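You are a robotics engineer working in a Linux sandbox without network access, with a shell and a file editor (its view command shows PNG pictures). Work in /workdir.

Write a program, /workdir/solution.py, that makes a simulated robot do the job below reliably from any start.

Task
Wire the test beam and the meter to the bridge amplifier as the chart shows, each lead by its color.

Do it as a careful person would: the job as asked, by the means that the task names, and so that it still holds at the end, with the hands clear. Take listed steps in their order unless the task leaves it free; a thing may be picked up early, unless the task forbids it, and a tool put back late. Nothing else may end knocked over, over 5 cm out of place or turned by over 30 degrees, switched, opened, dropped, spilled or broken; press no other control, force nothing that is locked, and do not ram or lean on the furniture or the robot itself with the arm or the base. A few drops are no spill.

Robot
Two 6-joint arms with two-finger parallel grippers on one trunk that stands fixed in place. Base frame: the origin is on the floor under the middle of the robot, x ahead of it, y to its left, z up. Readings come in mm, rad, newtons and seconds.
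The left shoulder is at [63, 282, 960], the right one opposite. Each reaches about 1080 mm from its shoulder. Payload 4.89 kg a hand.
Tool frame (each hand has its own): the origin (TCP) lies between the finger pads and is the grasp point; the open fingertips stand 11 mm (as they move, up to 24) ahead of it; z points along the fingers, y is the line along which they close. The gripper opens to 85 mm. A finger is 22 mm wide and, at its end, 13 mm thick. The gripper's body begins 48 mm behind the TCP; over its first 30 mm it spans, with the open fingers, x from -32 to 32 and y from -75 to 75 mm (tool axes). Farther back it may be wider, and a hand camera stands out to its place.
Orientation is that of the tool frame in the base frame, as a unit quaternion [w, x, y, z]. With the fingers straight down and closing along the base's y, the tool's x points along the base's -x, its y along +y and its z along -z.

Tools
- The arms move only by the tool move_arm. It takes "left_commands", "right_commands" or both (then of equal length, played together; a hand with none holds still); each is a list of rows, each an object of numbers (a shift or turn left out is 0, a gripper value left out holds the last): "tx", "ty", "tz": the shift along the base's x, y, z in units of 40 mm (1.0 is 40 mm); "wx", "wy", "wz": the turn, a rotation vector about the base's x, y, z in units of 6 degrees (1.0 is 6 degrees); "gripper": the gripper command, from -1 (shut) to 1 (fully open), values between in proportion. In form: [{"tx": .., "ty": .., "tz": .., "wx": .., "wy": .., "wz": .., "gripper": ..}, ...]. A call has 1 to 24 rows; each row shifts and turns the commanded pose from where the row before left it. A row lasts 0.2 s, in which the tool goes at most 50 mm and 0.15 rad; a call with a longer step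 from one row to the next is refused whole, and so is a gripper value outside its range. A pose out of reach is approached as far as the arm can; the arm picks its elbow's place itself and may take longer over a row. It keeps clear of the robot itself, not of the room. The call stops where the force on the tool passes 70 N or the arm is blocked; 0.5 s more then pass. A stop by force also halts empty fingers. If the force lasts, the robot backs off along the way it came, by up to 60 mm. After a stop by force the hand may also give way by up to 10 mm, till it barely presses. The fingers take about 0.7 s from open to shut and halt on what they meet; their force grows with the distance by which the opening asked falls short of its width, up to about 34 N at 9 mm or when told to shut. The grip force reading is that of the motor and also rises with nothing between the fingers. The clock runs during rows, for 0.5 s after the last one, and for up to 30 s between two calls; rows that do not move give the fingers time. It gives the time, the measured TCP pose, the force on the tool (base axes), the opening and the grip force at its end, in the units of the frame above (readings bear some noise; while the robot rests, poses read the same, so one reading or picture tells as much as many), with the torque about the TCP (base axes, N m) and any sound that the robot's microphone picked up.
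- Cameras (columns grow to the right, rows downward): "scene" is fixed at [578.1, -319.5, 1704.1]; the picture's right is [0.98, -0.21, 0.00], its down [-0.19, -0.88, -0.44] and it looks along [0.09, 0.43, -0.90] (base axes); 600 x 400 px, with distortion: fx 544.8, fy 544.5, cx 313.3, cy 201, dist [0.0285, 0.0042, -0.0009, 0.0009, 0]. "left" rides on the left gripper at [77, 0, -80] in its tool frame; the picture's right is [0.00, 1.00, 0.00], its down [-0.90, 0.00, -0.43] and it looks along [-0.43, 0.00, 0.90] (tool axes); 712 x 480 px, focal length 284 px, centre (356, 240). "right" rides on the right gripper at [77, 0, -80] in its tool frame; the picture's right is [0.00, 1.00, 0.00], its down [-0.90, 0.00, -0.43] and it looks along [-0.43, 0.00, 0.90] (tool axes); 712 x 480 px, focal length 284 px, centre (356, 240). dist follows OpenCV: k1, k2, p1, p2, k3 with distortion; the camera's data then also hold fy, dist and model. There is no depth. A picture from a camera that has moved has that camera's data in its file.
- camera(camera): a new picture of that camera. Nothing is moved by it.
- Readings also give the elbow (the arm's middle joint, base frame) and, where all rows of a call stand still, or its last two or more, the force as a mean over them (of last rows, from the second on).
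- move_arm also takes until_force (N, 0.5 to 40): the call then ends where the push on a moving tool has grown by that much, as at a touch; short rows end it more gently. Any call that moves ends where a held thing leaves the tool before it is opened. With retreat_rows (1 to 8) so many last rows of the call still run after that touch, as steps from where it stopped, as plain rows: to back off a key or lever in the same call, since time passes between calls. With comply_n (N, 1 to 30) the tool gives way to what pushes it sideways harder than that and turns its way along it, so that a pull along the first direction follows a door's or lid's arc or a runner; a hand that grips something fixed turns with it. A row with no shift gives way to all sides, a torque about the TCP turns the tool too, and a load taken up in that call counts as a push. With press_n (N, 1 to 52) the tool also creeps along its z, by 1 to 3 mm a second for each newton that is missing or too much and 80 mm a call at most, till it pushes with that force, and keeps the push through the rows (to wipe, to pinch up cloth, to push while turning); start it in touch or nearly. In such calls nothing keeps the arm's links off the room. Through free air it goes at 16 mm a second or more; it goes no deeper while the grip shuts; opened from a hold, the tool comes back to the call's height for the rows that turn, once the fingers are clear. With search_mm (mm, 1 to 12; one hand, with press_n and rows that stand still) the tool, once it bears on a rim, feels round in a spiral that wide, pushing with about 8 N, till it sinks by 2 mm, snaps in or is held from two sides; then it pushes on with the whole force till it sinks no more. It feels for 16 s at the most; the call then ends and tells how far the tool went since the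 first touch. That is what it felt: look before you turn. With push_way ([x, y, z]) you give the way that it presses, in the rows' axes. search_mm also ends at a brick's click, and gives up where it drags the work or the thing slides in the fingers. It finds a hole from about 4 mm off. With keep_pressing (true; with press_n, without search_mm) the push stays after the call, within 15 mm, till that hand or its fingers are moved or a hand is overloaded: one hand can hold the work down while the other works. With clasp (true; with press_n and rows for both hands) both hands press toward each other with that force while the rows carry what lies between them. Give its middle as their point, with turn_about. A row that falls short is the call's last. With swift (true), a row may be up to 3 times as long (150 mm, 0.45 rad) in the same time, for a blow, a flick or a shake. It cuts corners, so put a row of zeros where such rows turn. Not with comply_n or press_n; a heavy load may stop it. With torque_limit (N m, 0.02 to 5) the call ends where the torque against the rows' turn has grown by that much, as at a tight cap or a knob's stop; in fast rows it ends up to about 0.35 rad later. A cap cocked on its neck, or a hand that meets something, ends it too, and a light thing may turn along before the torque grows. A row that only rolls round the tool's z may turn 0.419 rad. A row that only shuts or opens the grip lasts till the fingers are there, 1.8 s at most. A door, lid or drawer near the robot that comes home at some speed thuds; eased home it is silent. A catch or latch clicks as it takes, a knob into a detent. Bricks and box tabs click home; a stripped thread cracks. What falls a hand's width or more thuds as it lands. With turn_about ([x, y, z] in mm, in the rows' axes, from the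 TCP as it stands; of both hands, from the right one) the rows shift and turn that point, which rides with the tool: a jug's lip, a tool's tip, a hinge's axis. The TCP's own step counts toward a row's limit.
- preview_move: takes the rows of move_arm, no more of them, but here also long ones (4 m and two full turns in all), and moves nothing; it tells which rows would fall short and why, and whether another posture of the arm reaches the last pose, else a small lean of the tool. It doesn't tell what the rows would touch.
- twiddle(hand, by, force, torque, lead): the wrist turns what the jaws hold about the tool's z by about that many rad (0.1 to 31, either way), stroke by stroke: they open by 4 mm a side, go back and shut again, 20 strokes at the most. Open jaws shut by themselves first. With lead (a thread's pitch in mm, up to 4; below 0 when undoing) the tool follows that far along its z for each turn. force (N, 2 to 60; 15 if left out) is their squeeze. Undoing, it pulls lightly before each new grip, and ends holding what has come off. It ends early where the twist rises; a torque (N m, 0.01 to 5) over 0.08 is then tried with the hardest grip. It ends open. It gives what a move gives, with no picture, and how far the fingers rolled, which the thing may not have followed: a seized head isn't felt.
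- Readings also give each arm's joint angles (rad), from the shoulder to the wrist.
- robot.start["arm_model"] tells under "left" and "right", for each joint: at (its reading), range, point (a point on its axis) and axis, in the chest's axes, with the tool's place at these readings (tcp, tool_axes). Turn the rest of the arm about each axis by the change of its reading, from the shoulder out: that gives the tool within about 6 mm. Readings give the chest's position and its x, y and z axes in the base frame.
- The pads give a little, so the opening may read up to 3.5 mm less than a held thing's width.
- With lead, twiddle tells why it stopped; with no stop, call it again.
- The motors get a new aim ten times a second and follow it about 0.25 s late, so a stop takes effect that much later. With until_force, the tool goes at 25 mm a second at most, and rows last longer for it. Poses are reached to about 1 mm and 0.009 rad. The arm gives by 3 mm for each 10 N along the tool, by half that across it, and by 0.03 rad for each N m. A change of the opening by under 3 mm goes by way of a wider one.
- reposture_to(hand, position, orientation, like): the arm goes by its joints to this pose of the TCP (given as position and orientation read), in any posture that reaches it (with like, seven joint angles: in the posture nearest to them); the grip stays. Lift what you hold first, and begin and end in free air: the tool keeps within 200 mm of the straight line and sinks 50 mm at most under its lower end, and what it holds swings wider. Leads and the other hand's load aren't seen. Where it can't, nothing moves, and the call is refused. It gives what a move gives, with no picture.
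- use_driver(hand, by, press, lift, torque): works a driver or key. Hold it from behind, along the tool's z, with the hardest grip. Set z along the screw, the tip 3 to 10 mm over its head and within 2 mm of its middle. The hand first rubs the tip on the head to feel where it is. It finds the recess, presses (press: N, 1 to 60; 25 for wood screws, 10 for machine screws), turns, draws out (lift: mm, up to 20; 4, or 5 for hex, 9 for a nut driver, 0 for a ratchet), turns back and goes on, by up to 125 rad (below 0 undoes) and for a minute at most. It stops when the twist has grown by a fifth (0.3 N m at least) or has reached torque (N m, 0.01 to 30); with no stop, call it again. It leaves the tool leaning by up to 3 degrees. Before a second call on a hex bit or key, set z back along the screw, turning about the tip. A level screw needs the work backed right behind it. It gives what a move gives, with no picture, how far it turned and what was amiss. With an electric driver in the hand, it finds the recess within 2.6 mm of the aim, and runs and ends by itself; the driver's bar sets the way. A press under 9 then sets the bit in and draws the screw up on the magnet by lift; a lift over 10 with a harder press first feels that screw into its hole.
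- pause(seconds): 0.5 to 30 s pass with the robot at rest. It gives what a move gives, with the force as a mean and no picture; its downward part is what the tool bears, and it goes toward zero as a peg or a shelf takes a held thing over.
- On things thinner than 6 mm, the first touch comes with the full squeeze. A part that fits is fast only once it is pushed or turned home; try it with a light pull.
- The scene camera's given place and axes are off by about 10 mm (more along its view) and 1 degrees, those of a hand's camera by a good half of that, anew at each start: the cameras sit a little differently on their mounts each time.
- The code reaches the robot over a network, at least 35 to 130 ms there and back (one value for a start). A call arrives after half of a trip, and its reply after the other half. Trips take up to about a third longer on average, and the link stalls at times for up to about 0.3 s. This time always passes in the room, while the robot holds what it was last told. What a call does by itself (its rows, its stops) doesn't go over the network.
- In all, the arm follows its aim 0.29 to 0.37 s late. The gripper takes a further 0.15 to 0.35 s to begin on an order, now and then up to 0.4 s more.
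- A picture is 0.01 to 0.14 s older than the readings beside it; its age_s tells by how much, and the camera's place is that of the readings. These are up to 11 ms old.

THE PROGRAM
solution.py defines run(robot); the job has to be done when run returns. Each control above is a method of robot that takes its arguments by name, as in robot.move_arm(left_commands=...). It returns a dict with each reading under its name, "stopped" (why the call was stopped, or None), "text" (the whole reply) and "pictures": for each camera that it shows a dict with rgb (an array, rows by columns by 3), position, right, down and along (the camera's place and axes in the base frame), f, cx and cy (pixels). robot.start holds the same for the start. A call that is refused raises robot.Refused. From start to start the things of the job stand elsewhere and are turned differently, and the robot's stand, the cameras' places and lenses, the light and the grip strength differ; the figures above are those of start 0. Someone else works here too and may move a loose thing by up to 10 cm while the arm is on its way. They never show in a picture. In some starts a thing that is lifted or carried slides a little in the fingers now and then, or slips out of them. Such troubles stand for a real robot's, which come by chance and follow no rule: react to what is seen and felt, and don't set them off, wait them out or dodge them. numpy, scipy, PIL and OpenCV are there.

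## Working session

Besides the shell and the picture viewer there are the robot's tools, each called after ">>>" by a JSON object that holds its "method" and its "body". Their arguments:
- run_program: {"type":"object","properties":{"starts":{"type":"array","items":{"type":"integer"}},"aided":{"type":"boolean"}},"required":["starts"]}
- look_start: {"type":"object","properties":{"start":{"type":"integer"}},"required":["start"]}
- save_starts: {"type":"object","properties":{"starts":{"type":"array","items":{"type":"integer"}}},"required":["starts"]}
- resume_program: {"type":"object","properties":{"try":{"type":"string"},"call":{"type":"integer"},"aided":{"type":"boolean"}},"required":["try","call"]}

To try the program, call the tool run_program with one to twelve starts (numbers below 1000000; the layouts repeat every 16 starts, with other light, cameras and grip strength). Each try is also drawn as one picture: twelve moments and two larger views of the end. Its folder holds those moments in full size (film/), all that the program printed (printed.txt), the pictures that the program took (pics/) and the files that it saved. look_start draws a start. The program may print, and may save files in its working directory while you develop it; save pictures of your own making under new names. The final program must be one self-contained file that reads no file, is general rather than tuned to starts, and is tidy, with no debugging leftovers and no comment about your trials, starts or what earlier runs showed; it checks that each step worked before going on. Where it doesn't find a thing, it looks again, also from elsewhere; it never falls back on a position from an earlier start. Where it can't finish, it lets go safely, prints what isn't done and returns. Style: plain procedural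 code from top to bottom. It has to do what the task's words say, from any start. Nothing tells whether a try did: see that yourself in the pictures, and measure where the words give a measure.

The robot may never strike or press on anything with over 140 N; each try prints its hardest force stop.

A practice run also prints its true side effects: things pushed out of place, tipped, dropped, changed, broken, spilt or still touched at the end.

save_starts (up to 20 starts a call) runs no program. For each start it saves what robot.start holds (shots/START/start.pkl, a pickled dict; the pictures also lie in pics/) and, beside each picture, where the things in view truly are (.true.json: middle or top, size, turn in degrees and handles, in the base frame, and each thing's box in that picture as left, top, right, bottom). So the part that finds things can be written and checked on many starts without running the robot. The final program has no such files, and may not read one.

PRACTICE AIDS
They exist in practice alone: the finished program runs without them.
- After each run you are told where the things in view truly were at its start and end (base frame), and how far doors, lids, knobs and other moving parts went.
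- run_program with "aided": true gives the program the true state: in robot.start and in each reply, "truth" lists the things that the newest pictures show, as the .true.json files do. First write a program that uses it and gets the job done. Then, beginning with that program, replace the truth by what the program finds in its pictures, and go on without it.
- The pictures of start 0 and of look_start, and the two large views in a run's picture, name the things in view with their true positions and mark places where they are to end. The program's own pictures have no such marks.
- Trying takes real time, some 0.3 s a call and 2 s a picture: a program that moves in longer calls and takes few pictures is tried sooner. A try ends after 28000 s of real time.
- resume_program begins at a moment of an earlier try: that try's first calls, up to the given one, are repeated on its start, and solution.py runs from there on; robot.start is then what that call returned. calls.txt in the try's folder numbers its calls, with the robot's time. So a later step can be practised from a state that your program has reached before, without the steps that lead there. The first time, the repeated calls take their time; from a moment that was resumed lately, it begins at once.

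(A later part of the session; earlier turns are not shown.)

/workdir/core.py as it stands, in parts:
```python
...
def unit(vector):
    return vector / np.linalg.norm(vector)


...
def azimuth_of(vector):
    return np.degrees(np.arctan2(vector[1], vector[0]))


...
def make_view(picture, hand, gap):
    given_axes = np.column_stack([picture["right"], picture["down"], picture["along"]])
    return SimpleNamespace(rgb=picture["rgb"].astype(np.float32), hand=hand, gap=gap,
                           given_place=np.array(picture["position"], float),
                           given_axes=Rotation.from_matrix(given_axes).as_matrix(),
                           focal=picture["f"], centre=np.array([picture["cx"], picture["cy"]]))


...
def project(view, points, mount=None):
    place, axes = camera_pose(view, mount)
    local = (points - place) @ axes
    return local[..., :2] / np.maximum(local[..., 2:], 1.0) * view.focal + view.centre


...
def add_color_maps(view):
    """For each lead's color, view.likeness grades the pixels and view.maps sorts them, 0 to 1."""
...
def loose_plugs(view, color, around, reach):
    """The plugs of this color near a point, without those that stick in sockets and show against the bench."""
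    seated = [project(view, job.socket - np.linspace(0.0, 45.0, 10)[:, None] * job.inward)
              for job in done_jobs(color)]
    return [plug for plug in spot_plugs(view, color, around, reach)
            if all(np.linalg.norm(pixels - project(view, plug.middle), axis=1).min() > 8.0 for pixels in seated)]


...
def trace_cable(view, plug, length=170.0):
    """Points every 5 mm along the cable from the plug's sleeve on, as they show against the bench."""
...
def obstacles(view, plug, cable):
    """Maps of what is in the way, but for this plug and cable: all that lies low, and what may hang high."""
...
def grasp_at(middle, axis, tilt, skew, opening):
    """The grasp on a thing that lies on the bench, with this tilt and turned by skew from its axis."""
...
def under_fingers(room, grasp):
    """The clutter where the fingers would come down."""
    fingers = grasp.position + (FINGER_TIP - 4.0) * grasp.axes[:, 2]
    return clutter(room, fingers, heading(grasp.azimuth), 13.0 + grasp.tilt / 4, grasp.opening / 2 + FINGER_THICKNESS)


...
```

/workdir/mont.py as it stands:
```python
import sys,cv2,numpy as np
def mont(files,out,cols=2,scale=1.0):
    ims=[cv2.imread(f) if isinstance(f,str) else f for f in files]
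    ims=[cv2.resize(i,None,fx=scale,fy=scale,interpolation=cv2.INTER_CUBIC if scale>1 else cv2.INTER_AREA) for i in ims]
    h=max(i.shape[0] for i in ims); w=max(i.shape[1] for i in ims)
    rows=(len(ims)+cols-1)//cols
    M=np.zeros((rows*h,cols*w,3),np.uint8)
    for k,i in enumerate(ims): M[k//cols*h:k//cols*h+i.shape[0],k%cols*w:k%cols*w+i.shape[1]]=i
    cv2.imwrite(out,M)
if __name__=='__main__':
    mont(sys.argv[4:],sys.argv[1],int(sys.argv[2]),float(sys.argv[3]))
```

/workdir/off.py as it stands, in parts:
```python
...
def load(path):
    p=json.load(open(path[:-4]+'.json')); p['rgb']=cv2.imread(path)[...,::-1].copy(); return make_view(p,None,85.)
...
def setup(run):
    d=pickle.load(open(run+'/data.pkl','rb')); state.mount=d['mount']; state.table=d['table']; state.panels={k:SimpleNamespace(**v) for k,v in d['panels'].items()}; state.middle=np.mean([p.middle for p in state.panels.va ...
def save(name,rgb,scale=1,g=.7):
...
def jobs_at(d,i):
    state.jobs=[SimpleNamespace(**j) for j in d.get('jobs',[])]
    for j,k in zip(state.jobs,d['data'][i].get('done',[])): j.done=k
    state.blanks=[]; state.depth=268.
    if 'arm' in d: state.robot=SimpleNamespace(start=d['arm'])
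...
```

```bash
cd /workdir; F='touch\|snap\|home\|pairs\|seen \(-\|[0-9]\)\|in socket.* 1.00\|leads\|pinched\|wiring'; for s in 48 50; do echo "=== $s"; grep -v "$F" runs/015_start$s/log.txt | cut -c1-140 | awk '/FAULT/{n=0} {n++} n<=16' | head -90; done
```

```text
=== 48
c44 t54 v13 lead green (([781.4 -3.82] 103.0 0.93) ([851.0 12.6] 102.1 0.92))
c47 t62 v14 grasp [781.6 -2.99 746.1] 103.0 0.92 (15 103.0) mess 0.00
c66 t100 v15 outcome green beam True
c73 t108 v16 lead green (([835.4 17.6] 29.8 0.92))
c76 t117 v17 grasp [835.9 18.5 746.1] 29.8 0.93 (15 29.8) mess 0.00
c94 t149 v18 outcome green amplifier True
c101 t158 v19 lead blue (([664.7 -10.3] 82.2 0.92) ([734.6 -19.3] 81.1 0.89))
c104 t165 v20 seen again True
c104 t165 v20 tug plans 893
c104 t165 v20 tug 35.0 [640.2 -116.1 741.6] 83.7 2 85.0 to [600.2 -85.4 746.1]
c113 t184 v20 tugged [-0.21 -0.01] 1.90 None
c121 t194 v21 lead blue (([711.6 -68.9] 70.8 0.92) ([625.4 -89.3] 75.2 0.91))
c124 t201 v22 grasp [711.4 -68.1 746.1] 70.8 0.93 (15 70.8) mess 220.0
c127 t204 v23 seen again True
c127 t204 v23 tug plans 820
c127 t204 v23 tug 4.00 [699.5 -101.1 743.3] 69.3 2 10.0 to [743.7 -85.5 746.1]
c295 t489 v41 FAULT drop red amplifier 0.45 [644.7 -16.7 829.5] 0.20
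c295 t489 v41 outcome red amplifier False
c295 t489 v41 lay down [586.0 -85.4 746.1] False False
c301 t497 v42 lead red (([657.9 -1.12] 38.6 0.88))
c304 t503 v43 grasp [657.7 -1.47 746.1] 39.2 0.94 (15 39.2) mess 80.0
c307 t506 v44 seen again True
c307 t506 v44 tug plans 195
c307 t506 v44 tug 10.0 [607.9 -41.9 741.7] 49.9 2 40.0 to [593.9 -70.4 746.1]
c316 t526 v44 tugged [0.20 -0.08] 1.90 None
c324 t536 v45 lead red (([611.9 -73.7] 53.0 0.92))
c327 t542 v46 grasp [611.4 -73.0 746.1] 53.0 0.92 (15 53.0) mess 56.0
c346 t577 v47 outcome red amplifier True
c353 t586 v48 lead black (([436.0 23.0] 57.6 0.95) ([375.7 60.6] 57.6 0.89))
c356 t592 v49 grasp [434.8 24.3 746.1] 58.2 0.93 (15 58.2) mess 0.00
c371 t625 v50 FAULT drop black amplifier 0.80 [663.3 47.3 830.2] 0.20
c371 t625 v50 outcome black amplifier False
c371 t625 v50 lay down [434.7 -85.3 746.1] False False
c377 t633 v51 lead black (([403.9 57.3] 147.2 0.93) ([652.3 65.4] -116.2 0.77))
c380 t639 v52 seen again True
c380 t639 v52 tug plans 0
c383 t644 v53 grasp [652.0 66.1 746.1] 65.6 0.82 None mess None
c386 t647 v54 seen again True
c386 t647 v54 tug plans 0
c389 t652 v55 grasp [652.1 66.1 746.1] 65.6 0.84 None mess None
c392 t656 v56 lead black (([403.8 57.5] 146.6 0.91) ([652.1 65.4] 64.4 0.76))
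c395 t662 v57 seen again True
c395 t662 v57 tug plans 0
c398 t667 v58 grasp [652.0 65.9 746.1] 65.6 0.85 None mess None
c401 t670 v59 seen again True
c401 t670 v59 tug plans 0
c484 t799 v83 FAULT drop yellow amplifier 0.37 [867.6 19.1 829.5] 0.10
c484 t799 v83 outcome yellow amplifier False
c484 t799 v83 lay down [889.3 -85.5 746.1] False False
c490 t806 v84 lead yellow (([877.2 36.1] 80.7 0.97))
c493 t812 v85 grasp [877.5 37.2 746.1] 81.6 0.96 (15 81.6) mess 0.00
c511 t843 v86 outcome yellow amplifier True
c518 t852 v87 lead black (([403.7 57.4] 146.3 0.91) ([651.7 65.3] 64.4 0.76))
c521 t858 v88 grasp [651.7 66.1 746.1] 65.6 0.83 None mess None
c524 t861 v89 seen again True
c524 t861 v89 tug plans 0
c527 t866 v90 grasp [652.0 66.2 746.1] 65.2 0.83 None mess None
c530 t870 v91 lead black (([403.8 57.5] 146.3 0.93) ([652.1 65.2] -115.7 0.79))
c533 t875 v92 grasp [652.1 66.0 746.1] 65.6 0.84 None mess None
c536 t879 v93 seen again True
c536 t879 v93 tug plans 0
c539 t883 v94 grasp [651.9 65.9 746.1] 65.6 0.83 None mess None
c567 t927 v102 FAULT pull yellow amplifier 8.00 (1.80 1.90 1.20) 
c575 !! stop None [0.1, 0.5, 0.1] ['heard: pop']
c575 t942 v102 FAULT pull blue amplifier 30.0 (0.10 0.50 0.10) heard: pop
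c582 t950 v103 in socket black beam 0.31 0.22 -2.64
c585 t954 v104 in socket black amplifier 0.45 0.25 -0.53
c585 t954 v104 in socket blue amplifier 0.45 0.18 14.4
c594 t968 v104 miss 15.0 [-0.30 -20.6 1.90]
c604 t982 v106 lead blue (([799.1 62.8] 46.8 0.91))
c607 t987 v107 grasp [801.1 64.1 746.1] 49.7 0.94 None mess None
c610 t990 v108 seen again True
c610 t990 v108 tug plans 0
c613 t994 v109 grasp [801.2 64.1 746.1] 49.7 0.94 None mess None
c619 t1003 v111 lead blue (([798.8 62.5] 46.2 0.92))
c622 t1008 v112 grasp [800.9 64.1 746.1] 49.7 0.94 None mess None
c625 t1011 v113 seen again True
c625 t1011 v113 tug plans 0
c628 t1014 v114 grasp [801.0 64.0 746.1] 49.7 0.93 None mess None
c634 t1026 v116 lead blue (([799.6 62.9] 46.2 0.92))
=== 50
c44 t54 v13 lead red (([491.0 -107.6] 88.3 0.90) ([419.6 -105.4] 88.3 0.90))
c47 t62 v14 grasp [490.7 -107.2 746.0] 88.3 0.93 (15 88.3) mess 0.00
c66 t95 v15 outcome red amplifier True
c73 t104 v16 lead red (([423.2 -99.6] 133.1 0.93))
c76 t112 v17 grasp [422.7 -99.1 746.0] 132.5 0.91 (15 132.5) mess 0.00
c94 t143 v18 outcome red beam True
c101 t152 v19 lead blue (([614.1 -82.4] 90.9 0.93) ([542.5 -84.5] 91.5 0.90))
c104 t158 v20 seen again True
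c104 t158 v20 tug plans 1053
c104 t158 v20 tug 15.0 [538.0 -173.4 741.5] 82.5 2 65.0 to [574.3 -184.7 746.0]
c113 t178 v20 tugged [0.29 -0.06] 0.90 None
c121 t188 v21 lead blue (([557.7 -184.7] 100.4 0.93) ([613.7 -119.2] 98.6 0.92))
c124 t194 v22 grasp [613.8 -118.8 746.0] 99.2 0.93 (15 99.2) mess 0.00
c138 t218 v23 FAULT drop blue amplifier 0.36 [643.4 -96.7 830.1] 0.00
c138 t218 v23 outcome blue amplifier False
c138 t218 v23 lay down [613.7 -184.7 746.0] False False
c144 t226 v24 lead blue (([636.7 -88.5] 110.6 0.93) ([553.5 -179.1] 124.9 0.92))
c147 t233 v25 grasp [636.7 -87.8 746.0] 111.2 0.93 (15 111.2) mess 0.00
c161 t256 v26 FAULT drop blue amplifier 0.51 [666.7 -69.3 830.1] 0.00
c161 t256 v26 outcome blue amplifier False
c161 t256 v26 lay down [636.6 -184.7 746.0] False False
c167 t264 v27 lead blue (([658.1 -67.7] 113.5 0.94) ([552.6 -176.4] 141.8 0.93))
c170 t270 v28 grasp [657.9 -67.2 746.0] 113.8 0.93 (15 113.8) mess 128.0
c173 t273 v29 seen again True
c173 t273 v29 tug plans 481
c173 t273 v29 tug 22.0 [721.1 -174.1 741.5] 118.8 2 100.0 to [642.0 -94.8 746.0]
c182 t292 v29 tugged [0.01 -0.04] 1.60 None
c190 t302 v30 lead blue (([648.8 -102.0] 82.2 0.93) ([536.2 -164.4] 100.9 0.93))
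c193 t308 v31 grasp [648.9 -101.0 746.0] 82.8 0.94 (15 82.8) mess 0.00
c212 t340 v32 outcome blue amplifier True
c219 t349 v33 lead blue (([536.2 -164.7] 101.2 0.88))
c222 t356 v34 grasp [536.1 -163.9 746.0] 100.3 0.85 (15 100.3) mess 176.0
c225 t359 v35 seen again True
c225 t359 v35 tug plans 444
c368 t612 v49 FAULT drop black amplifier 0.84 [579.9 -56.3 830.2] 0.00
c368 t612 v49 outcome black amplifier False
c368 t612 v49 lay down [354.0 -184.4 746.0] False False
c374 t620 v50 lead black (([317.3 -83.5] 155.3 0.93) ([585.4 -21.2] 56.9 0.73))
c377 t626 v51 seen again True
c377 t626 v51 tug plans 1092
c377 t626 v51 tug 8.00 [550.9 -71.8 741.7] 66.4 2 30.0 to [626.1 -184.7 746.0]
c386 t645 v51 tugged [51.9 -111.9] 1.70 stopped in row 15 (right hand): the force on the tool changed by as much as was asked; the commanded
c392 !! stop stopped in row 4 (right hand): the force on the tool passed its limit at 81 N (the readings are from after the stop); the comma
c394 t655 v52 lead black (([588.6 -56.0] -45.4 0.97) ([322.2 -85.8] 158.3 0.92))
c400 t664 v54 seen again True
c400 t664 v54 tug plans 894
c400 t664 v54 tug 43.0 [530.9 -173.4 741.5] 50.5 2 85.0 to [591.0 -184.7 746.0]
c410 t686 v54 tugged [-0.21 -0.23] 1.50 None
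c418 t695 v55 lead black (([445.2 -185.2] 124.9 0.94) ([585.3 -184.0] 94.2 0.92))
c421 t701 v56 grasp [444.5 -184.7 746.0] 124.9 0.93 (15 124.9) mess 0.00
c533 t888 v66 FAULT pull blue amplifier 8.00 (1.10 2.30 1.30) 
c541 !! stop None [0.6, 0.5, 0.0] ['heard: pop']
c541 t904 v66 FAULT pull red beam 30.0 (0.60 0.50 0.00) heard: pop
c548 t912 v67 in socket red beam 0.41 0.14 13.6
c560 t930 v68 miss 15.6 [1.00 -23.1 0.40]
c567 t939 v69 lead red (([418.4 -40.6] 123.2 0.93))
c570 t943 v70 grasp [416.6 -39.1 746.0] 121.1 0.89 None mess None
c573 t946 v71 seen again True
c573 t946 v71 tug plans 212
c573 t946 v71 tug 19.0 [441.3 -75.6 742.1] 125.2 15 20.0 to [447.9 -184.5 746.0]
c582 t963 v71 tugged [4.12 -112.9] 2.30 stopped in row 11 (right hand): the force on the tool changed by as much as was asked; the commanded
c588 !! stop stopped in row 3 (right hand): the force on the tool passed its limit at 77 N (the readings are from after the stop); the comma
c590 t972 v72 lead red (([425.0 -78.4] 126.1 0.79))
c591 !! stop None [41.9, -1.4, -19.4] []
c592 !! stop None [38.8, -1.8, -18.9] []
c593 t976 v73 grasp [422.9 -76.5 746.0] 121.7 0.92 (15 121.7) mess 8.00
c604 t996 v74 snag (3.30 0.20 -0.80) stopped in row 9 (right hand): the force on the tool changed by as much as was asked; the commanded pos
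c604 t996 v74 outcome red beam False
```

```bash
cd /workdir && cat > vm.py <<'EOF'
# vm.py cols scale run:idx ...
import pickle,cv2,numpy as np,sys,glob
from mont import mont
ims=[]; cache={}
for a in sys.argv[3:]:
    run,i=a.split(':'); r=glob.glob('runs/'+run.replace('_','_start'))[0]
    d=cache.setdefault(r,None) or pickle.load(open(r+'/data.pkl','rb')); cache[r]=d
    im=d['data'][int(i)]['pic']['rgb'][0:330,40:672,::-1][::-1,::-1]; k=float(sys.argv[2])
    im=cv2.resize((255*(im/255.)**.75).astype(np.uint8),None,fx=k,fy=k,interpolation=cv2.INTER_CUBIC); cv2.putText(im,a,(5,22),0,.7,(0,255,255),2); ims.append(im)
mont(ims,'v/m.png',int(sys.argv[1]))
EOF
python3 vm.py 2 1.25 015_48:-1 015_50:-1 015_52:-1 015_61:-1
```

```text
(no output)
```

View /workdir/v/m.png

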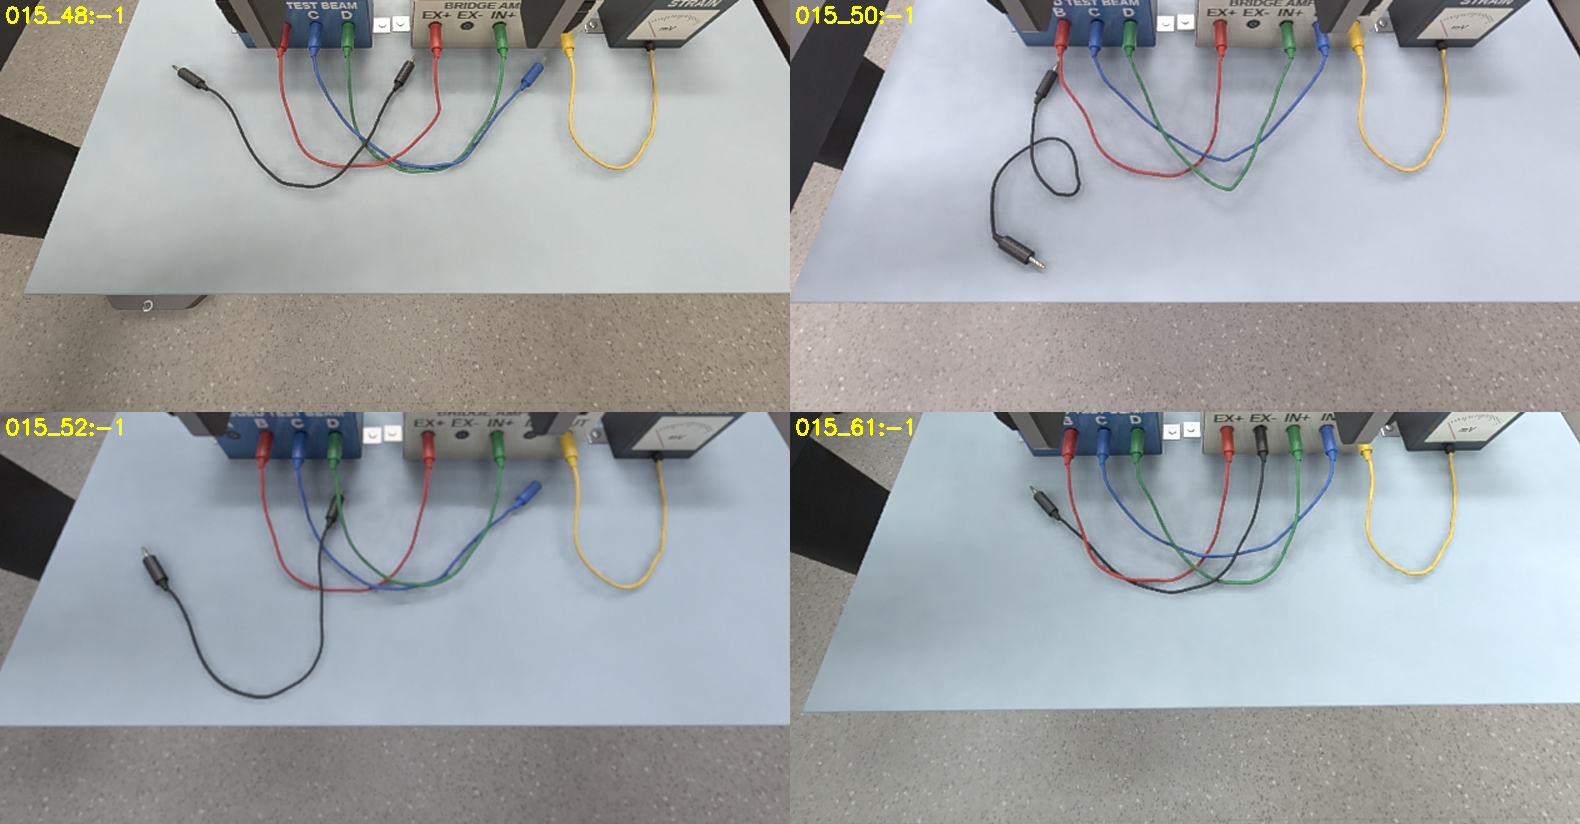

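```bash
cd /workdir && F='touch\|snap\|home\|pairs\|seen \(-\|[0-9]\)\|in socket.* 1.00\|leads\|pinched\|wiring'; for s in 52 61 53 56; do echo "=== $s"; grep -v "$F" runs/015_start$s/log.txt | cut -c1-130 | awk '/FAULT/{n=0;f=1} {n++} f&&n<=11' | grep -v "lay down\|outcome.*False\|seen again True" | head -48; done
```

```text
=== 52
c139 t226 v23 FAULT drop blue amplifier 0.95 [838.6 -99.3 830.2] 0.00
c145 t234 v24 lead blue (([684.5 -224.9] 153.4 0.92) ([821.7 -96.6] 105.4 0.90))
c148 t241 v25 grasp [821.5 -95.8 745.8] 105.4 0.93 (15 105.4) mess 324.0
c151 t244 v26 tug plans 741
c151 t244 v26 tug 8.00 [836.1 -149.0 741.5] 112.1 2 30.0 to [853.6 -220.5 745.8]
c161 t265 v26 tugged [-0.22 0.12] 2.70 None
c169 t275 v27 lead blue (([685.5 -226.1] 135.9 0.92) ([858.1 -221.2] 86.4 0.92))
c172 t282 v28 grasp [685.3 -225.6 745.8] 135.9 0.94 (15 135.9) mess 140.0
c240 t400 v35 FAULT drop blue amplifier 0.92 [842.7 -104.3 831.0] 0.20
c246 t407 v36 lead blue (([836.8 -102.3] 26.4 0.96))
c249 t415 v37 grasp [836.5 -102.5 745.8] 30.2 0.94 (32 30.2) mess 16.0
c269 t455 v38 lead blue (([742.6 -204.5] 52.4 0.92))
c272 t462 v39 grasp [742.7 -203.9 745.8] 53.0 0.92 (15 53.0) mess 0.00
c292 t499 v40 outcome blue amplifier True
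c299 t508 v41 lead green (([878.0 -106.7] 92.8 0.91) ([806.4 -111.4] 92.8 0.73))
c394 t681 v51 FAULT drop black amplifier 0.41 [630.2 -133.9 829.6] 0.10
c400 t688 v52 lead black (([468.1 -182.7] 132.6 0.93) ([636.5 -137.4] -89.0 0.61))
c406 t696 v54 tug plans 0
c412 t703 v56 grasp [639.3 -117.2 745.8] 81.0 0.71 (15 81.0) mess 420.0
c418 t708 v58 tug plans 0
c424 t715 v60 grasp [639.2 -116.9 745.8] 81.0 0.71 (15 81.0) mess 412.0
c647 t1024 v118 FAULT pull blue amplifier 30.0 (1.00 -0.10 -0.90) heard: pop
c654 t1032 v119 in socket black beam 0.74 0.26 -1.84
c657 t1036 v120 in socket black amplifier 0.94 0.25 -0.35
c657 t1036 v120 in socket blue amplifier 0.00 0.11 -0.00
c660 t1039 v121 lead blue (([846.0 -94.3] 44.2 0.95))
c663 t1046 v122 grasp [846.3 -94.1 745.8] 44.2 0.94 None mess None
c666 t1049 v123 tug plans 0
c669 t1053 v124 grasp [846.2 -94.2 745.8] 44.8 0.90 None mess None
c672 t1057 v125 lead blue (([846.0 -94.7] 44.8 0.94))
c675 t1063 v126 grasp [846.4 -94.2 745.8] 44.8 0.92 None mess None
=== 61
c91 t146 v18 FAULT drop red beam 0.47 [538.7 -138.2 831.0] 0.00
c97 t154 v19 lead red (([539.1 -122.8] 129.7 0.91))
c100 t163 v20 grasp [539.0 -122.6 746.1] 130.3 0.92 (15 130.3) mess 0.00
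c118 t195 v21 outcome red beam True
c125 t204 v22 lead blue (([741.6 -107.8] 89.0 0.93) ([669.9 -106.0] 87.3 0.86))
c128 t210 v23 tug plans 819
c128 t210 v23 tug 18.0 [660.2 -209.8 741.6] 88.3 2 80.0 to [670.1 -235.7 746.1]
c138 t233 v23 tugged [-0.11 -0.49] 1.80 None
c192 t331 v29 FAULT drop blue amplifier 0.43 [749.4 -148.0 831.4] 0.10
c198 t339 v30 lead blue (([746.2 -121.0] 38.7 0.94))
c201 t345 v31 grasp [746.4 -120.7 746.1] 37.8 0.93 (15 37.8) mess 0.00
c218 t378 v32 outcome blue amplifier True
c225 t388 v33 lead green (([857.4 -116.4] 92.2 0.93) ([791.5 -118.8] 90.4 0.84))
c228 t395 v34 tug plans 1755
c228 t395 v34 tug 4.00 [792.8 -154.7 743.2] 92.9 2 10.0 to [791.9 -235.6 746.1]
c238 t417 v34 tugged [0.43 -0.05] 2.20 None
c264 t466 v37 FAULT drop green beam 0.68 [652.8 -139.3 830.0] 0.20
c270 t474 v38 lead green (([848.9 -122.4] 60.6 0.92) ([650.1 -127.6] 116.8 0.83))
c273 t481 v39 grasp [849.2 -121.8 746.1] 61.2 0.92 (15 61.2) mess 0.00
c292 t516 v40 outcome green amplifier True
c299 t525 v41 lead green (([648.7 -128.7] 116.2 0.82))
c302 t532 v42 grasp [648.5 -128.6 746.1] 115.6 0.92 (15 115.6) mess 12.0
c321 t566 v43 miss 9.38 [-0.80 -23.0 1.30]
c329 t577 v43 miss 9.48 [-1.40 -21.0 1.00]
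c333 t583 v43 miss 0.59 [-0.30 -8.80 2.20]
c656 t1132 v64 FAULT pull blue beam 8.00 (1.30 2.70 0.40) 
c664 !! stop None [0.0, -0.4, 0.1] ['heard: pop']
c664 t1148 v64 FAULT pull black beam 30.0 (0.00 -0.40 0.10) heard: pop
c671 t1156 v65 in socket black beam 0.49 0.24 -2.29
c677 t1167 v65 miss 19.0 [-1.00 -10.8 1.00]
c687 t1181 v67 lead black (([486.3 -114.0] 132.0 0.90))
c690 t1186 v68 grasp [485.7 -113.4 746.1] 133.2 0.88 None mess None
c693 t1189 v69 tug plans 0
c696 t1194 v70 grasp [485.9 -113.3 746.1] 132.6 0.87 None mess None
c699 t1198 v71 lead black (([486.6 -114.6] 132.0 0.91))
c702 t1204 v72 grasp [485.8 -113.3 746.1] 132.6 0.87 None mess None
=== 53
c139 t219 v23 FAULT drop blue amplifier 0.40 [746.1 1.26 830.2] 0.00
c145 t226 v24 lead blue (([651.3 -79.0] 122.3 0.93) ([739.4 -8.44] 111.2 0.91))
c148 t233 v25 grasp [739.5 -7.67 746.3] 111.8 0.92 (15 111.8) mess 0.00
c167 t266 v26 outcome blue amplifier True
c174 t274 v27 lead blue (([651.0 -73.1] 157.1 0.91))
c177 t281 v28 grasp [650.8 -72.6 746.3] 157.7 0.92 (15 157.7) mess 12.0
c192 t311 v29 FAULT drop blue beam 0.86 [568.1 37.8 830.3] 0.00
c198 t318 v30 lead blue (([574.6 48.3] 140.7 0.94))
c201 t325 v31 grasp [573.7 49.1 746.3] 141.3 0.93 (24 141.3) mess 0.00
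c220 t356 v32 outcome blue beam True
c227 t364 v33 lead green (([768.3 8.41] 108.5 0.92) ([836.1 31.2] 108.0 0.91))
c230 t370 v34 tug plans 1720
c230 t370 v34 tug 4.00 [780.7 -23.3 743.4] 111.6 2 10.0 to [768.6 -84.5 746.3]
c238 t389 v34 tugged [-0.09 -0.04] 2.80 None
c262 t429 v37 FAULT drop green amplifier 0.53 [795.8 41.4 830.8] 0.00
c268 t436 v38 lead green (([753.3 -82.8] 147.8 0.91) ([814.3 37.0] 125.6 0.89))
c271 t443 v39 tug plans 812
c271 t443 v39 tug 4.00 [834.1 9.51 743.4] 126.1 2 10.0 to [814.1 -69.5 746.3]
c281 t464 v39 tugged [0.30 0.16] 2.90 None
c289 t474 v40 lead green (([747.0 -86.2] 108.6 0.94) ([812.3 -69.9] 97.7 0.91))
c292 t480 v41 grasp [747.2 -85.8 746.3] 108.6 0.93 (15 108.6) mess 0.00
c307 t512 v42 miss 0.75 [-1.80 -9.00 1.30]
c440 t734 v54 FAULT pull blue beam 8.00 (-0.30 3.30 0.50) 
c448 !! stop None [-0.5, -0.2, -0.2] ['heard: pop']
c448 t750 v54 FAULT pull green amplifier 30.0 (-0.50 -0.20 -0.20) heard: pop
c464 t774 v55 miss 21.1 [-0.10 -17.3 3.20]
c471 t782 v56 in socket green amplifier 0.02 0.04 3.61
c474 t786 v57 lead green (([764.4 67.3] 60.0 0.89))
c477 t790 v58 grasp [764.2 69.6 746.3] 54.4 0.60 None mess None
c480 t794 v59 tug plans 120
c480 t794 v59 tug 80.0 [738.6 25.5 742.1] 64.2 15 25.0 to [717.9 -84.5 746.3]
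c489 t812 v59 tugged [-13.2 -116.6] 2.30 stopped in row 11 (right hand): the force on the tool changed by as much as was asked; th
c497 t821 v60 lead green (([755.2 36.1] 51.2 0.82))
c500 t825 v61 grasp [755.7 36.9 746.3] 50.3 0.88 None mess None
=== 56
c90 t144 v18 FAULT drop red beam 0.71 [528.1 -58.4 831.2] 0.00
c96 t152 v19 lead red (([541.7 -43.7] 122.4 0.92))
c99 t161 v20 grasp [541.7 -44.0 746.9] 122.4 0.92 (15 122.4) mess 0.00
c117 t192 v21 outcome red beam True
c124 t201 v22 lead blue (([680.4 -126.7] 97.2 0.91) ([751.1 -117.1] 97.2 0.91))
c127 t209 v23 grasp [680.5 -126.1 746.9] 97.2 0.92 (15 97.2) mess 220.0
c130 t212 v24 tug plans 1450
c130 t212 v24 tug 4.00 [686.2 -161.1 744.0] 100.2 2 10.0 to [680.5 -184.2 746.9]
c193 t330 v30 FAULT drop blue amplifier 0.82 [784.1 -55.9 829.9] 0.00
c199 t338 v31 lead blue (([748.1 -19.5] 52.4 0.91))
c202 t345 v32 grasp [748.6 -19.4 746.9] 50.7 0.93 (15 80.7) mess 0.00
c223 t388 v33 lead blue (([683.1 -173.3] 51.9 0.91))
c226 t395 v34 grasp [683.2 -173.4 746.9] 51.9 0.92 (15 51.9) mess 0.00
c245 t433 v35 outcome blue amplifier True
c252 t442 v36 lead green (([860.3 -67.7] 89.0 0.91) ([789.2 -70.9] 87.8 0.73))
c343 t622 v45 FAULT drop green amplifier 0.85 [755.4 -57.4 829.9] 0.00
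c349 t630 v46 lead green (([759.3 -39.9] 68.2 0.87))
c352 t637 v47 grasp [759.7 -39.9 746.9] 68.2 0.90 (32 68.2) mess 0.00
c371 t677 v48 lead green (([711.5 -167.4] 54.5 0.89))
c374 t684 v49 grasp [712.1 -167.2 746.9] 54.4 0.91 (15 54.4) mess 0.00
c390 t716 v50 miss 1.98 [-2.50 -9.90 2.40]
c398 t727 v50 outcome green amplifier True
c492 t896 v59 FAULT pull red amplifier 8.00 (2.00 8.80 0.70) 
c500 !! stop None [0.5, 0.2, 0.0] ['heard: pop']
c500 t913 v59 FAULT pull black amplifier 30.0 (0.50 0.20 0.00) heard: pop
c517 t938 v61 miss 16.7 [-1.10 -21.0 2.80]
c520 t943 v61 in socket black amplifier 0.44 0.23 -0.34
c524 t947 v62 lead black (([717.0 -53.6] 52.4 0.91))
c527 t952 v63 grasp [717.4 -53.2 746.9] 52.4 0.87 None mess None
c530 t955 v64 tug plans 32
c530 t955 v64 tug 137.0 [694.2 -79.5 744.0] 41.3 15 10.0 to [621.4 -184.2 746.9]
c540 t980 v64 tugged [0.08 -0.08] 2.00 None
c548 t990 v65 lead black (([633.3 -186.8] 55.0 0.92))
c551 t994 v66 grasp [633.2 -186.6 746.9] 55.0 0.92 (15 55.0) mess 28.0
```

```bash
cd /workdir && cat > t19.py <<'EOF'
from off import *
from mont import mont
import sys
core.note=lambda *a:None
ims=[]
for a in sys.argv[1:]:
    run,i,c,x,y=a.split(':'); i=int(i)
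    d=setup('runs/'+run.replace('_','_start')); jobs_at(d,i); e=d['data'][i]
    v=add_color_maps(make_view(e['pic'],e['hand'],e['gap'])); near=loose_plugs(v,c,np.array([float(x),float(y),746.]),30.)
    im=(255*(v.rgb/255.)**.75).astype(np.uint8)[...,::-1].copy(); im=cv2.resize(im,None,fx=2,fy=2,interpolation=cv2.INTER_CUBIC)
    if near:
        p=near[0]; cable=trace_cable(v,p,260.); room=obstacles(v,p,cable); out=[]
        for k,q in enumerate(cable):
            col=(0,0,255)
            if 2<=k<len(cable)-2:
                way=unit((cable[k-2]-cable[k+2])*(1,1,0))
                g=next(filter(is_possible,(grasp_at(q,way,t,s,14.) for t,s in ((2,0),(2,180),(15,0),(15,180),(24,-30),(24,30),(24,-150),(24,150)))),None)
                out.append('%d:%s'%(5*k,'x' if g is None else '%d'%under_fingers(room,g)))
                if g is not None: col=(0,255,0) if under_fingers(room,g)<60 else (0,255,255)
            cv2.circle(im,tuple(int(t) for t in project(v,q)*2+.5),2,col,-1)
        print(a,round(azimuth_of(p.axis)),round(p.match,2),' '.join(out))
    else: print(a,'not seen')
    im=im[0:660,330:1100][::-1,::-1].copy(); cv2.putText(im,a,(5,22),0,.7,(0,255,255),2); ims.append(cv2.resize(im,None,fx=.7,fy=.7,interpolation=cv2.INTER_AREA))
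mont(ims,'v/m.png',3)
EOF
python3 t19.py 015_52:54:black:639:-117 015_52:123:blue:846:-94 015_61:69:black:486:-113 015_48:52:black:652:66 015_48:108:blue:801:64 015_50:51:black:585:-21
```

```text
015_52:54:black:639:-117 -97 0.62 
015_52:123:blue:846:-94 44 0.92 10:x 15:x 20:x 25:624 30:412 35:448 40:484 45:492 50:488 55:504 60:452 65:436 70:408 75:396 80:380 85:392 90:380 95:380 100:368 105:332 110:288 115:244 120:232 125:236 130:276 135:324 140:368 145:400 150:424 155:416 160:412 165:424 170:456 175:460 180:468 185:496 190:548 195:600 200:624 205:604 210:588 215:584 220:568 225:592 230:632 235:664 240:632 245:612
015_61:69:black:486:-113 133 0.9 10:144 15:192 20:292 25:364 30:424 35:456 40:472 45:460 50:460 55:444 60:432 65:396 70:372 75:344 80:312 85:292 90:256 95:220 100:184 105:152 110:136 115:136 120:152 125:184 130:208 135:240 140:248 145:260 150:256 155:240 160:272 165:284 170:336 175:360 180:344 185:336 190:292 195:280 200:260 205:276 210:324 215:388 220:392 225:388 230:348 235:308 240:292 245:280 250:300
015_48:52:black:652:66 -117 0.82 10:x
015_48:108:blue:801:64 50 0.95 10:x 15:x 20:x 25:x 30:540 35:284 40:320 45:368 50:416 55:420 60:436 65:432 70:424 75:432 80:424 85:428 90:400 95:380 100:324 105:244 110:188 115:152 120:100 125:104 130:108 135:112 140:144 145:192 150:296 155:396 160:516 165:600 170:636 175:628 180:588 185:568 190:536 195:468 200:428 205:372 210:320 215:364 220:372 225:392 230:392 235:416 240:360 245:304 250:300
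015_50:51:black:585:-21 62 0.59 10:120 15:88 20:24 25:12 30:0 35:0 40:0 45:0 50:0 55:0 60:36 65:204 70:212 75:260 80:356 85:556 90:384 95:420 100:444 105:388 110:272 115:188 120:144 125:104 130:80 135:56 140:24 145:4 150:0 155:0 160:0 165:0 170:0 175:0 180:0 185:0 190:4 195:4 200:0 205:0 210:0 215:0 220:0 225:0 230:0 235:0 240:0 245:0 250:0
```

View /workdir/v/m.png

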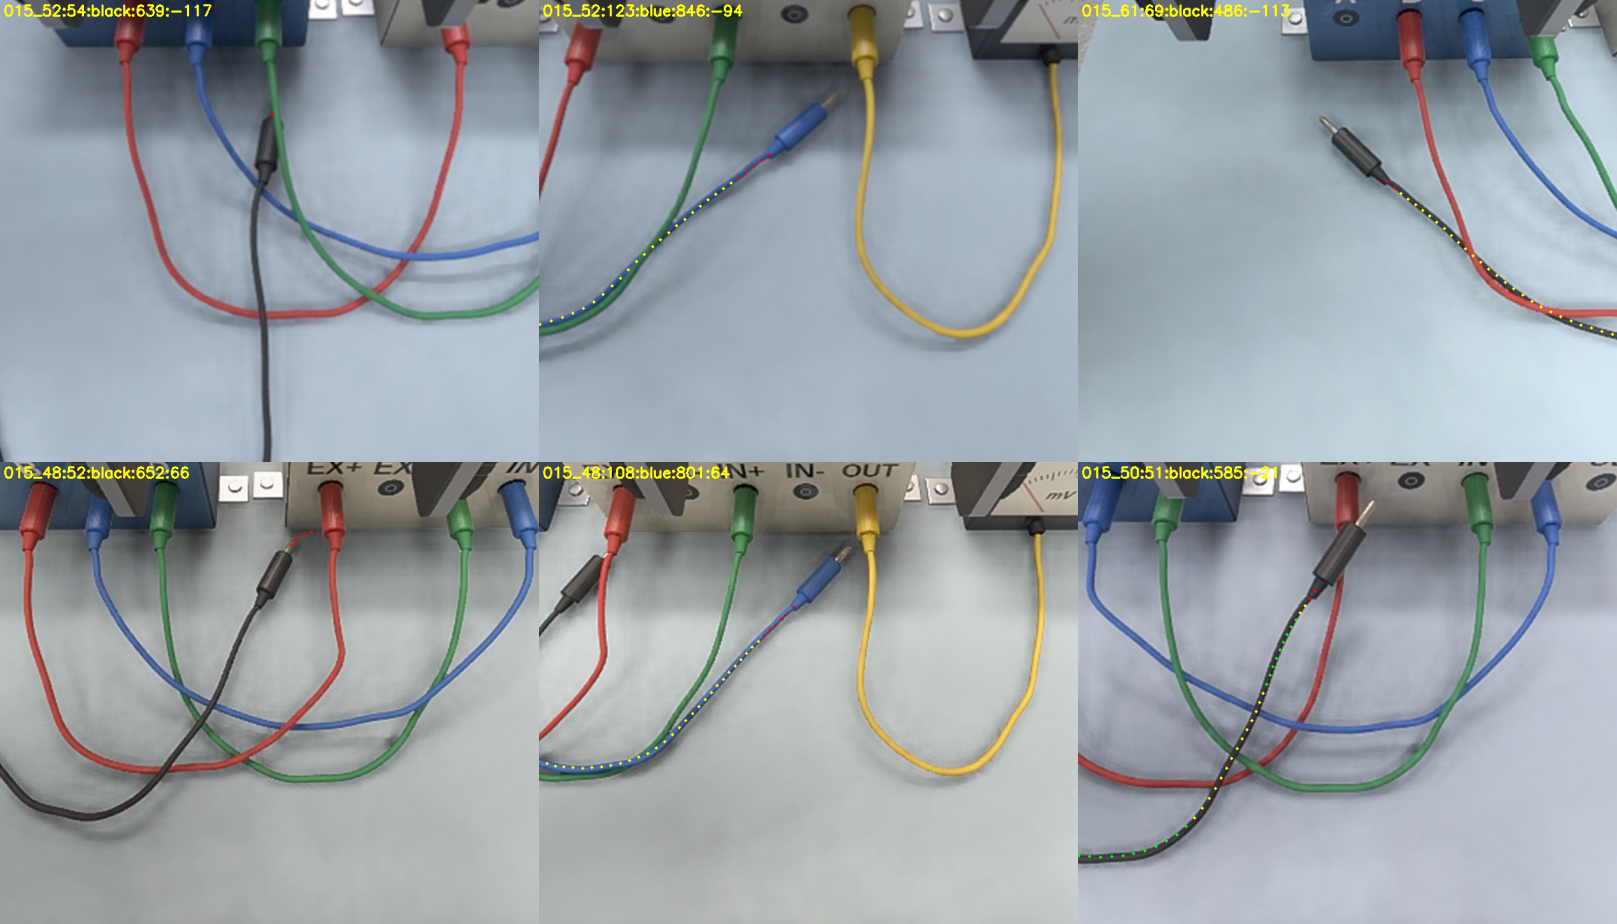

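```bash
cd /workdir && python3 - <<'EOF'
import pickle,cv2,numpy as np
from mont import mont
d=pickle.load(open('runs/015_start50/data.pkl','rb'))
for e in d['log']:
    if 378<=e[0]<=394 or 576<=e[0]<=593: print(e[0],e[2],e[3],e[4],(e[5] or '')[:50])
ims=[]
for r,i in (('015_start50',52),('015_start50',72),('015_start50',73),('012_start41',49)):
    d=pickle.load(open('runs/%s/data.pkl'%r,'rb'))
    im=d['data'][i]['pic']['rgb'][::-1,::-1,::-1]
    ims.append(cv2.resize((255*(im/255.)**.7).astype(np.uint8),None,fx=1.1,fy=1.1))
mont(ims,'v/m.png',2)
EOF
```

```text
378 [551.7, -71.8, 884.0] [0.0, 0.7, -0.2] 14.2 
379 [552.0, -72.6, 825.1] [0.1, 0.3, 0.7] 14.2 
380 [551.8, -72.3, 771.0] [-0.1, 0.1, -0.8] 14.2 
381 [551.1, -71.6, 764.6] [0.5, 0.2, 0.8] 14.2 stopped in row 5 (right hand): the force on the to
382 [551.1, -71.6, 764.6] [-0.7, 0.1, 3.3] 14.0 
383 [550.6, -72.4, 765.8] [-0.4, 0.6, -0.2] 14.5 
384 [550.6, -72.4, 765.8] [0.0, 0.1, 0.6] 1.7 
385 [550.2, -72.5, 780.9] [-0.4, -0.1, 0.7] 1.7 
386 [574.2, -128.6, 781.2] [-1.5, 1.5, 0.1] 1.7 stopped in row 15 (right hand): the force on the t
387 [574.1, -127.7, 772.2] [-1.2, 2.1, 0.7] 1.7 stopped in row 4 (right hand): the force on the to
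388 [574.9, -127.6, 772.5] [-1.2, 2.5, 1.1] 17.9 
389 [574.5, -128.2, 802.6] [-0.7, 1.0, -0.4] 17.4 
390 [574.4, -126.9, 849.3] [-1.4, 5.9, -2.4] 17.4 
391 [574.9, -125.8, 868.7] [0.2, 7.9, -5.1] 17.4 
392 [552.6, -125.7, 919.7] [3.8, 15.2, -15.3] 44.3 stopped in row 4 (right hand): the force on the to
393 [553.2, -124.4, 918.6] [2.4, 12.8, -14.7] 44.3 
576 [444.6, -79.2, 773.2] [0.2, -0.4, 0.1] 14.0 
577 [444.7, -79.5, 766.3] [-0.5, -0.1, 0.4] 14.0 stopped in row 5 (right hand): the force on the to
578 [444.7, -79.4, 766.2] [-1.2, 0.4, 2.7] 14.0 
579 [443.7, -79.0, 766.2] [-0.2, 0.2, 0.4] 14.0 
580 [443.8, -79.0, 766.3] [-0.3, -0.1, 0.4] 2.3 
581 [443.6, -79.0, 781.8] [-0.6, 0.4, 0.3] 2.3 
582 [443.7, -120.9, 781.6] [-0.6, 3.7, -0.3] 2.3 stopped in row 11 (right hand): the force on the t
583 [444.9, -120.1, 773.1] [-1.7, 4.0, 1.2] 2.3 
584 [445.0, -120.0, 773.7] [0.7, 4.0, 0.5] 18.0 
585 [444.3, -120.4, 802.3] [0.4, 2.6, 0.2] 18.0 
586 [442.7, -117.7, 847.0] [-1.5, 12.2, -6.1] 18.0 
587 [442.9, -116.1, 865.0] [-1.4, 17.9, -11.8] 18.0 
588 [474.1, -119.1, 895.9] [21.0, 12.2, -12.3] 73.9 stopped in row 3 (right hand): the force on the to
589 [470.4, -121.3, 897.5] [6.8, 4.4, -4.5] 43.2 
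591 [432.2, -20.0, 882.0] [41.9, -1.4, -19.4] 79.7 
592 [431.6, -20.2, 882.3] [38.8, -1.8, -18.9] 80.4 
```

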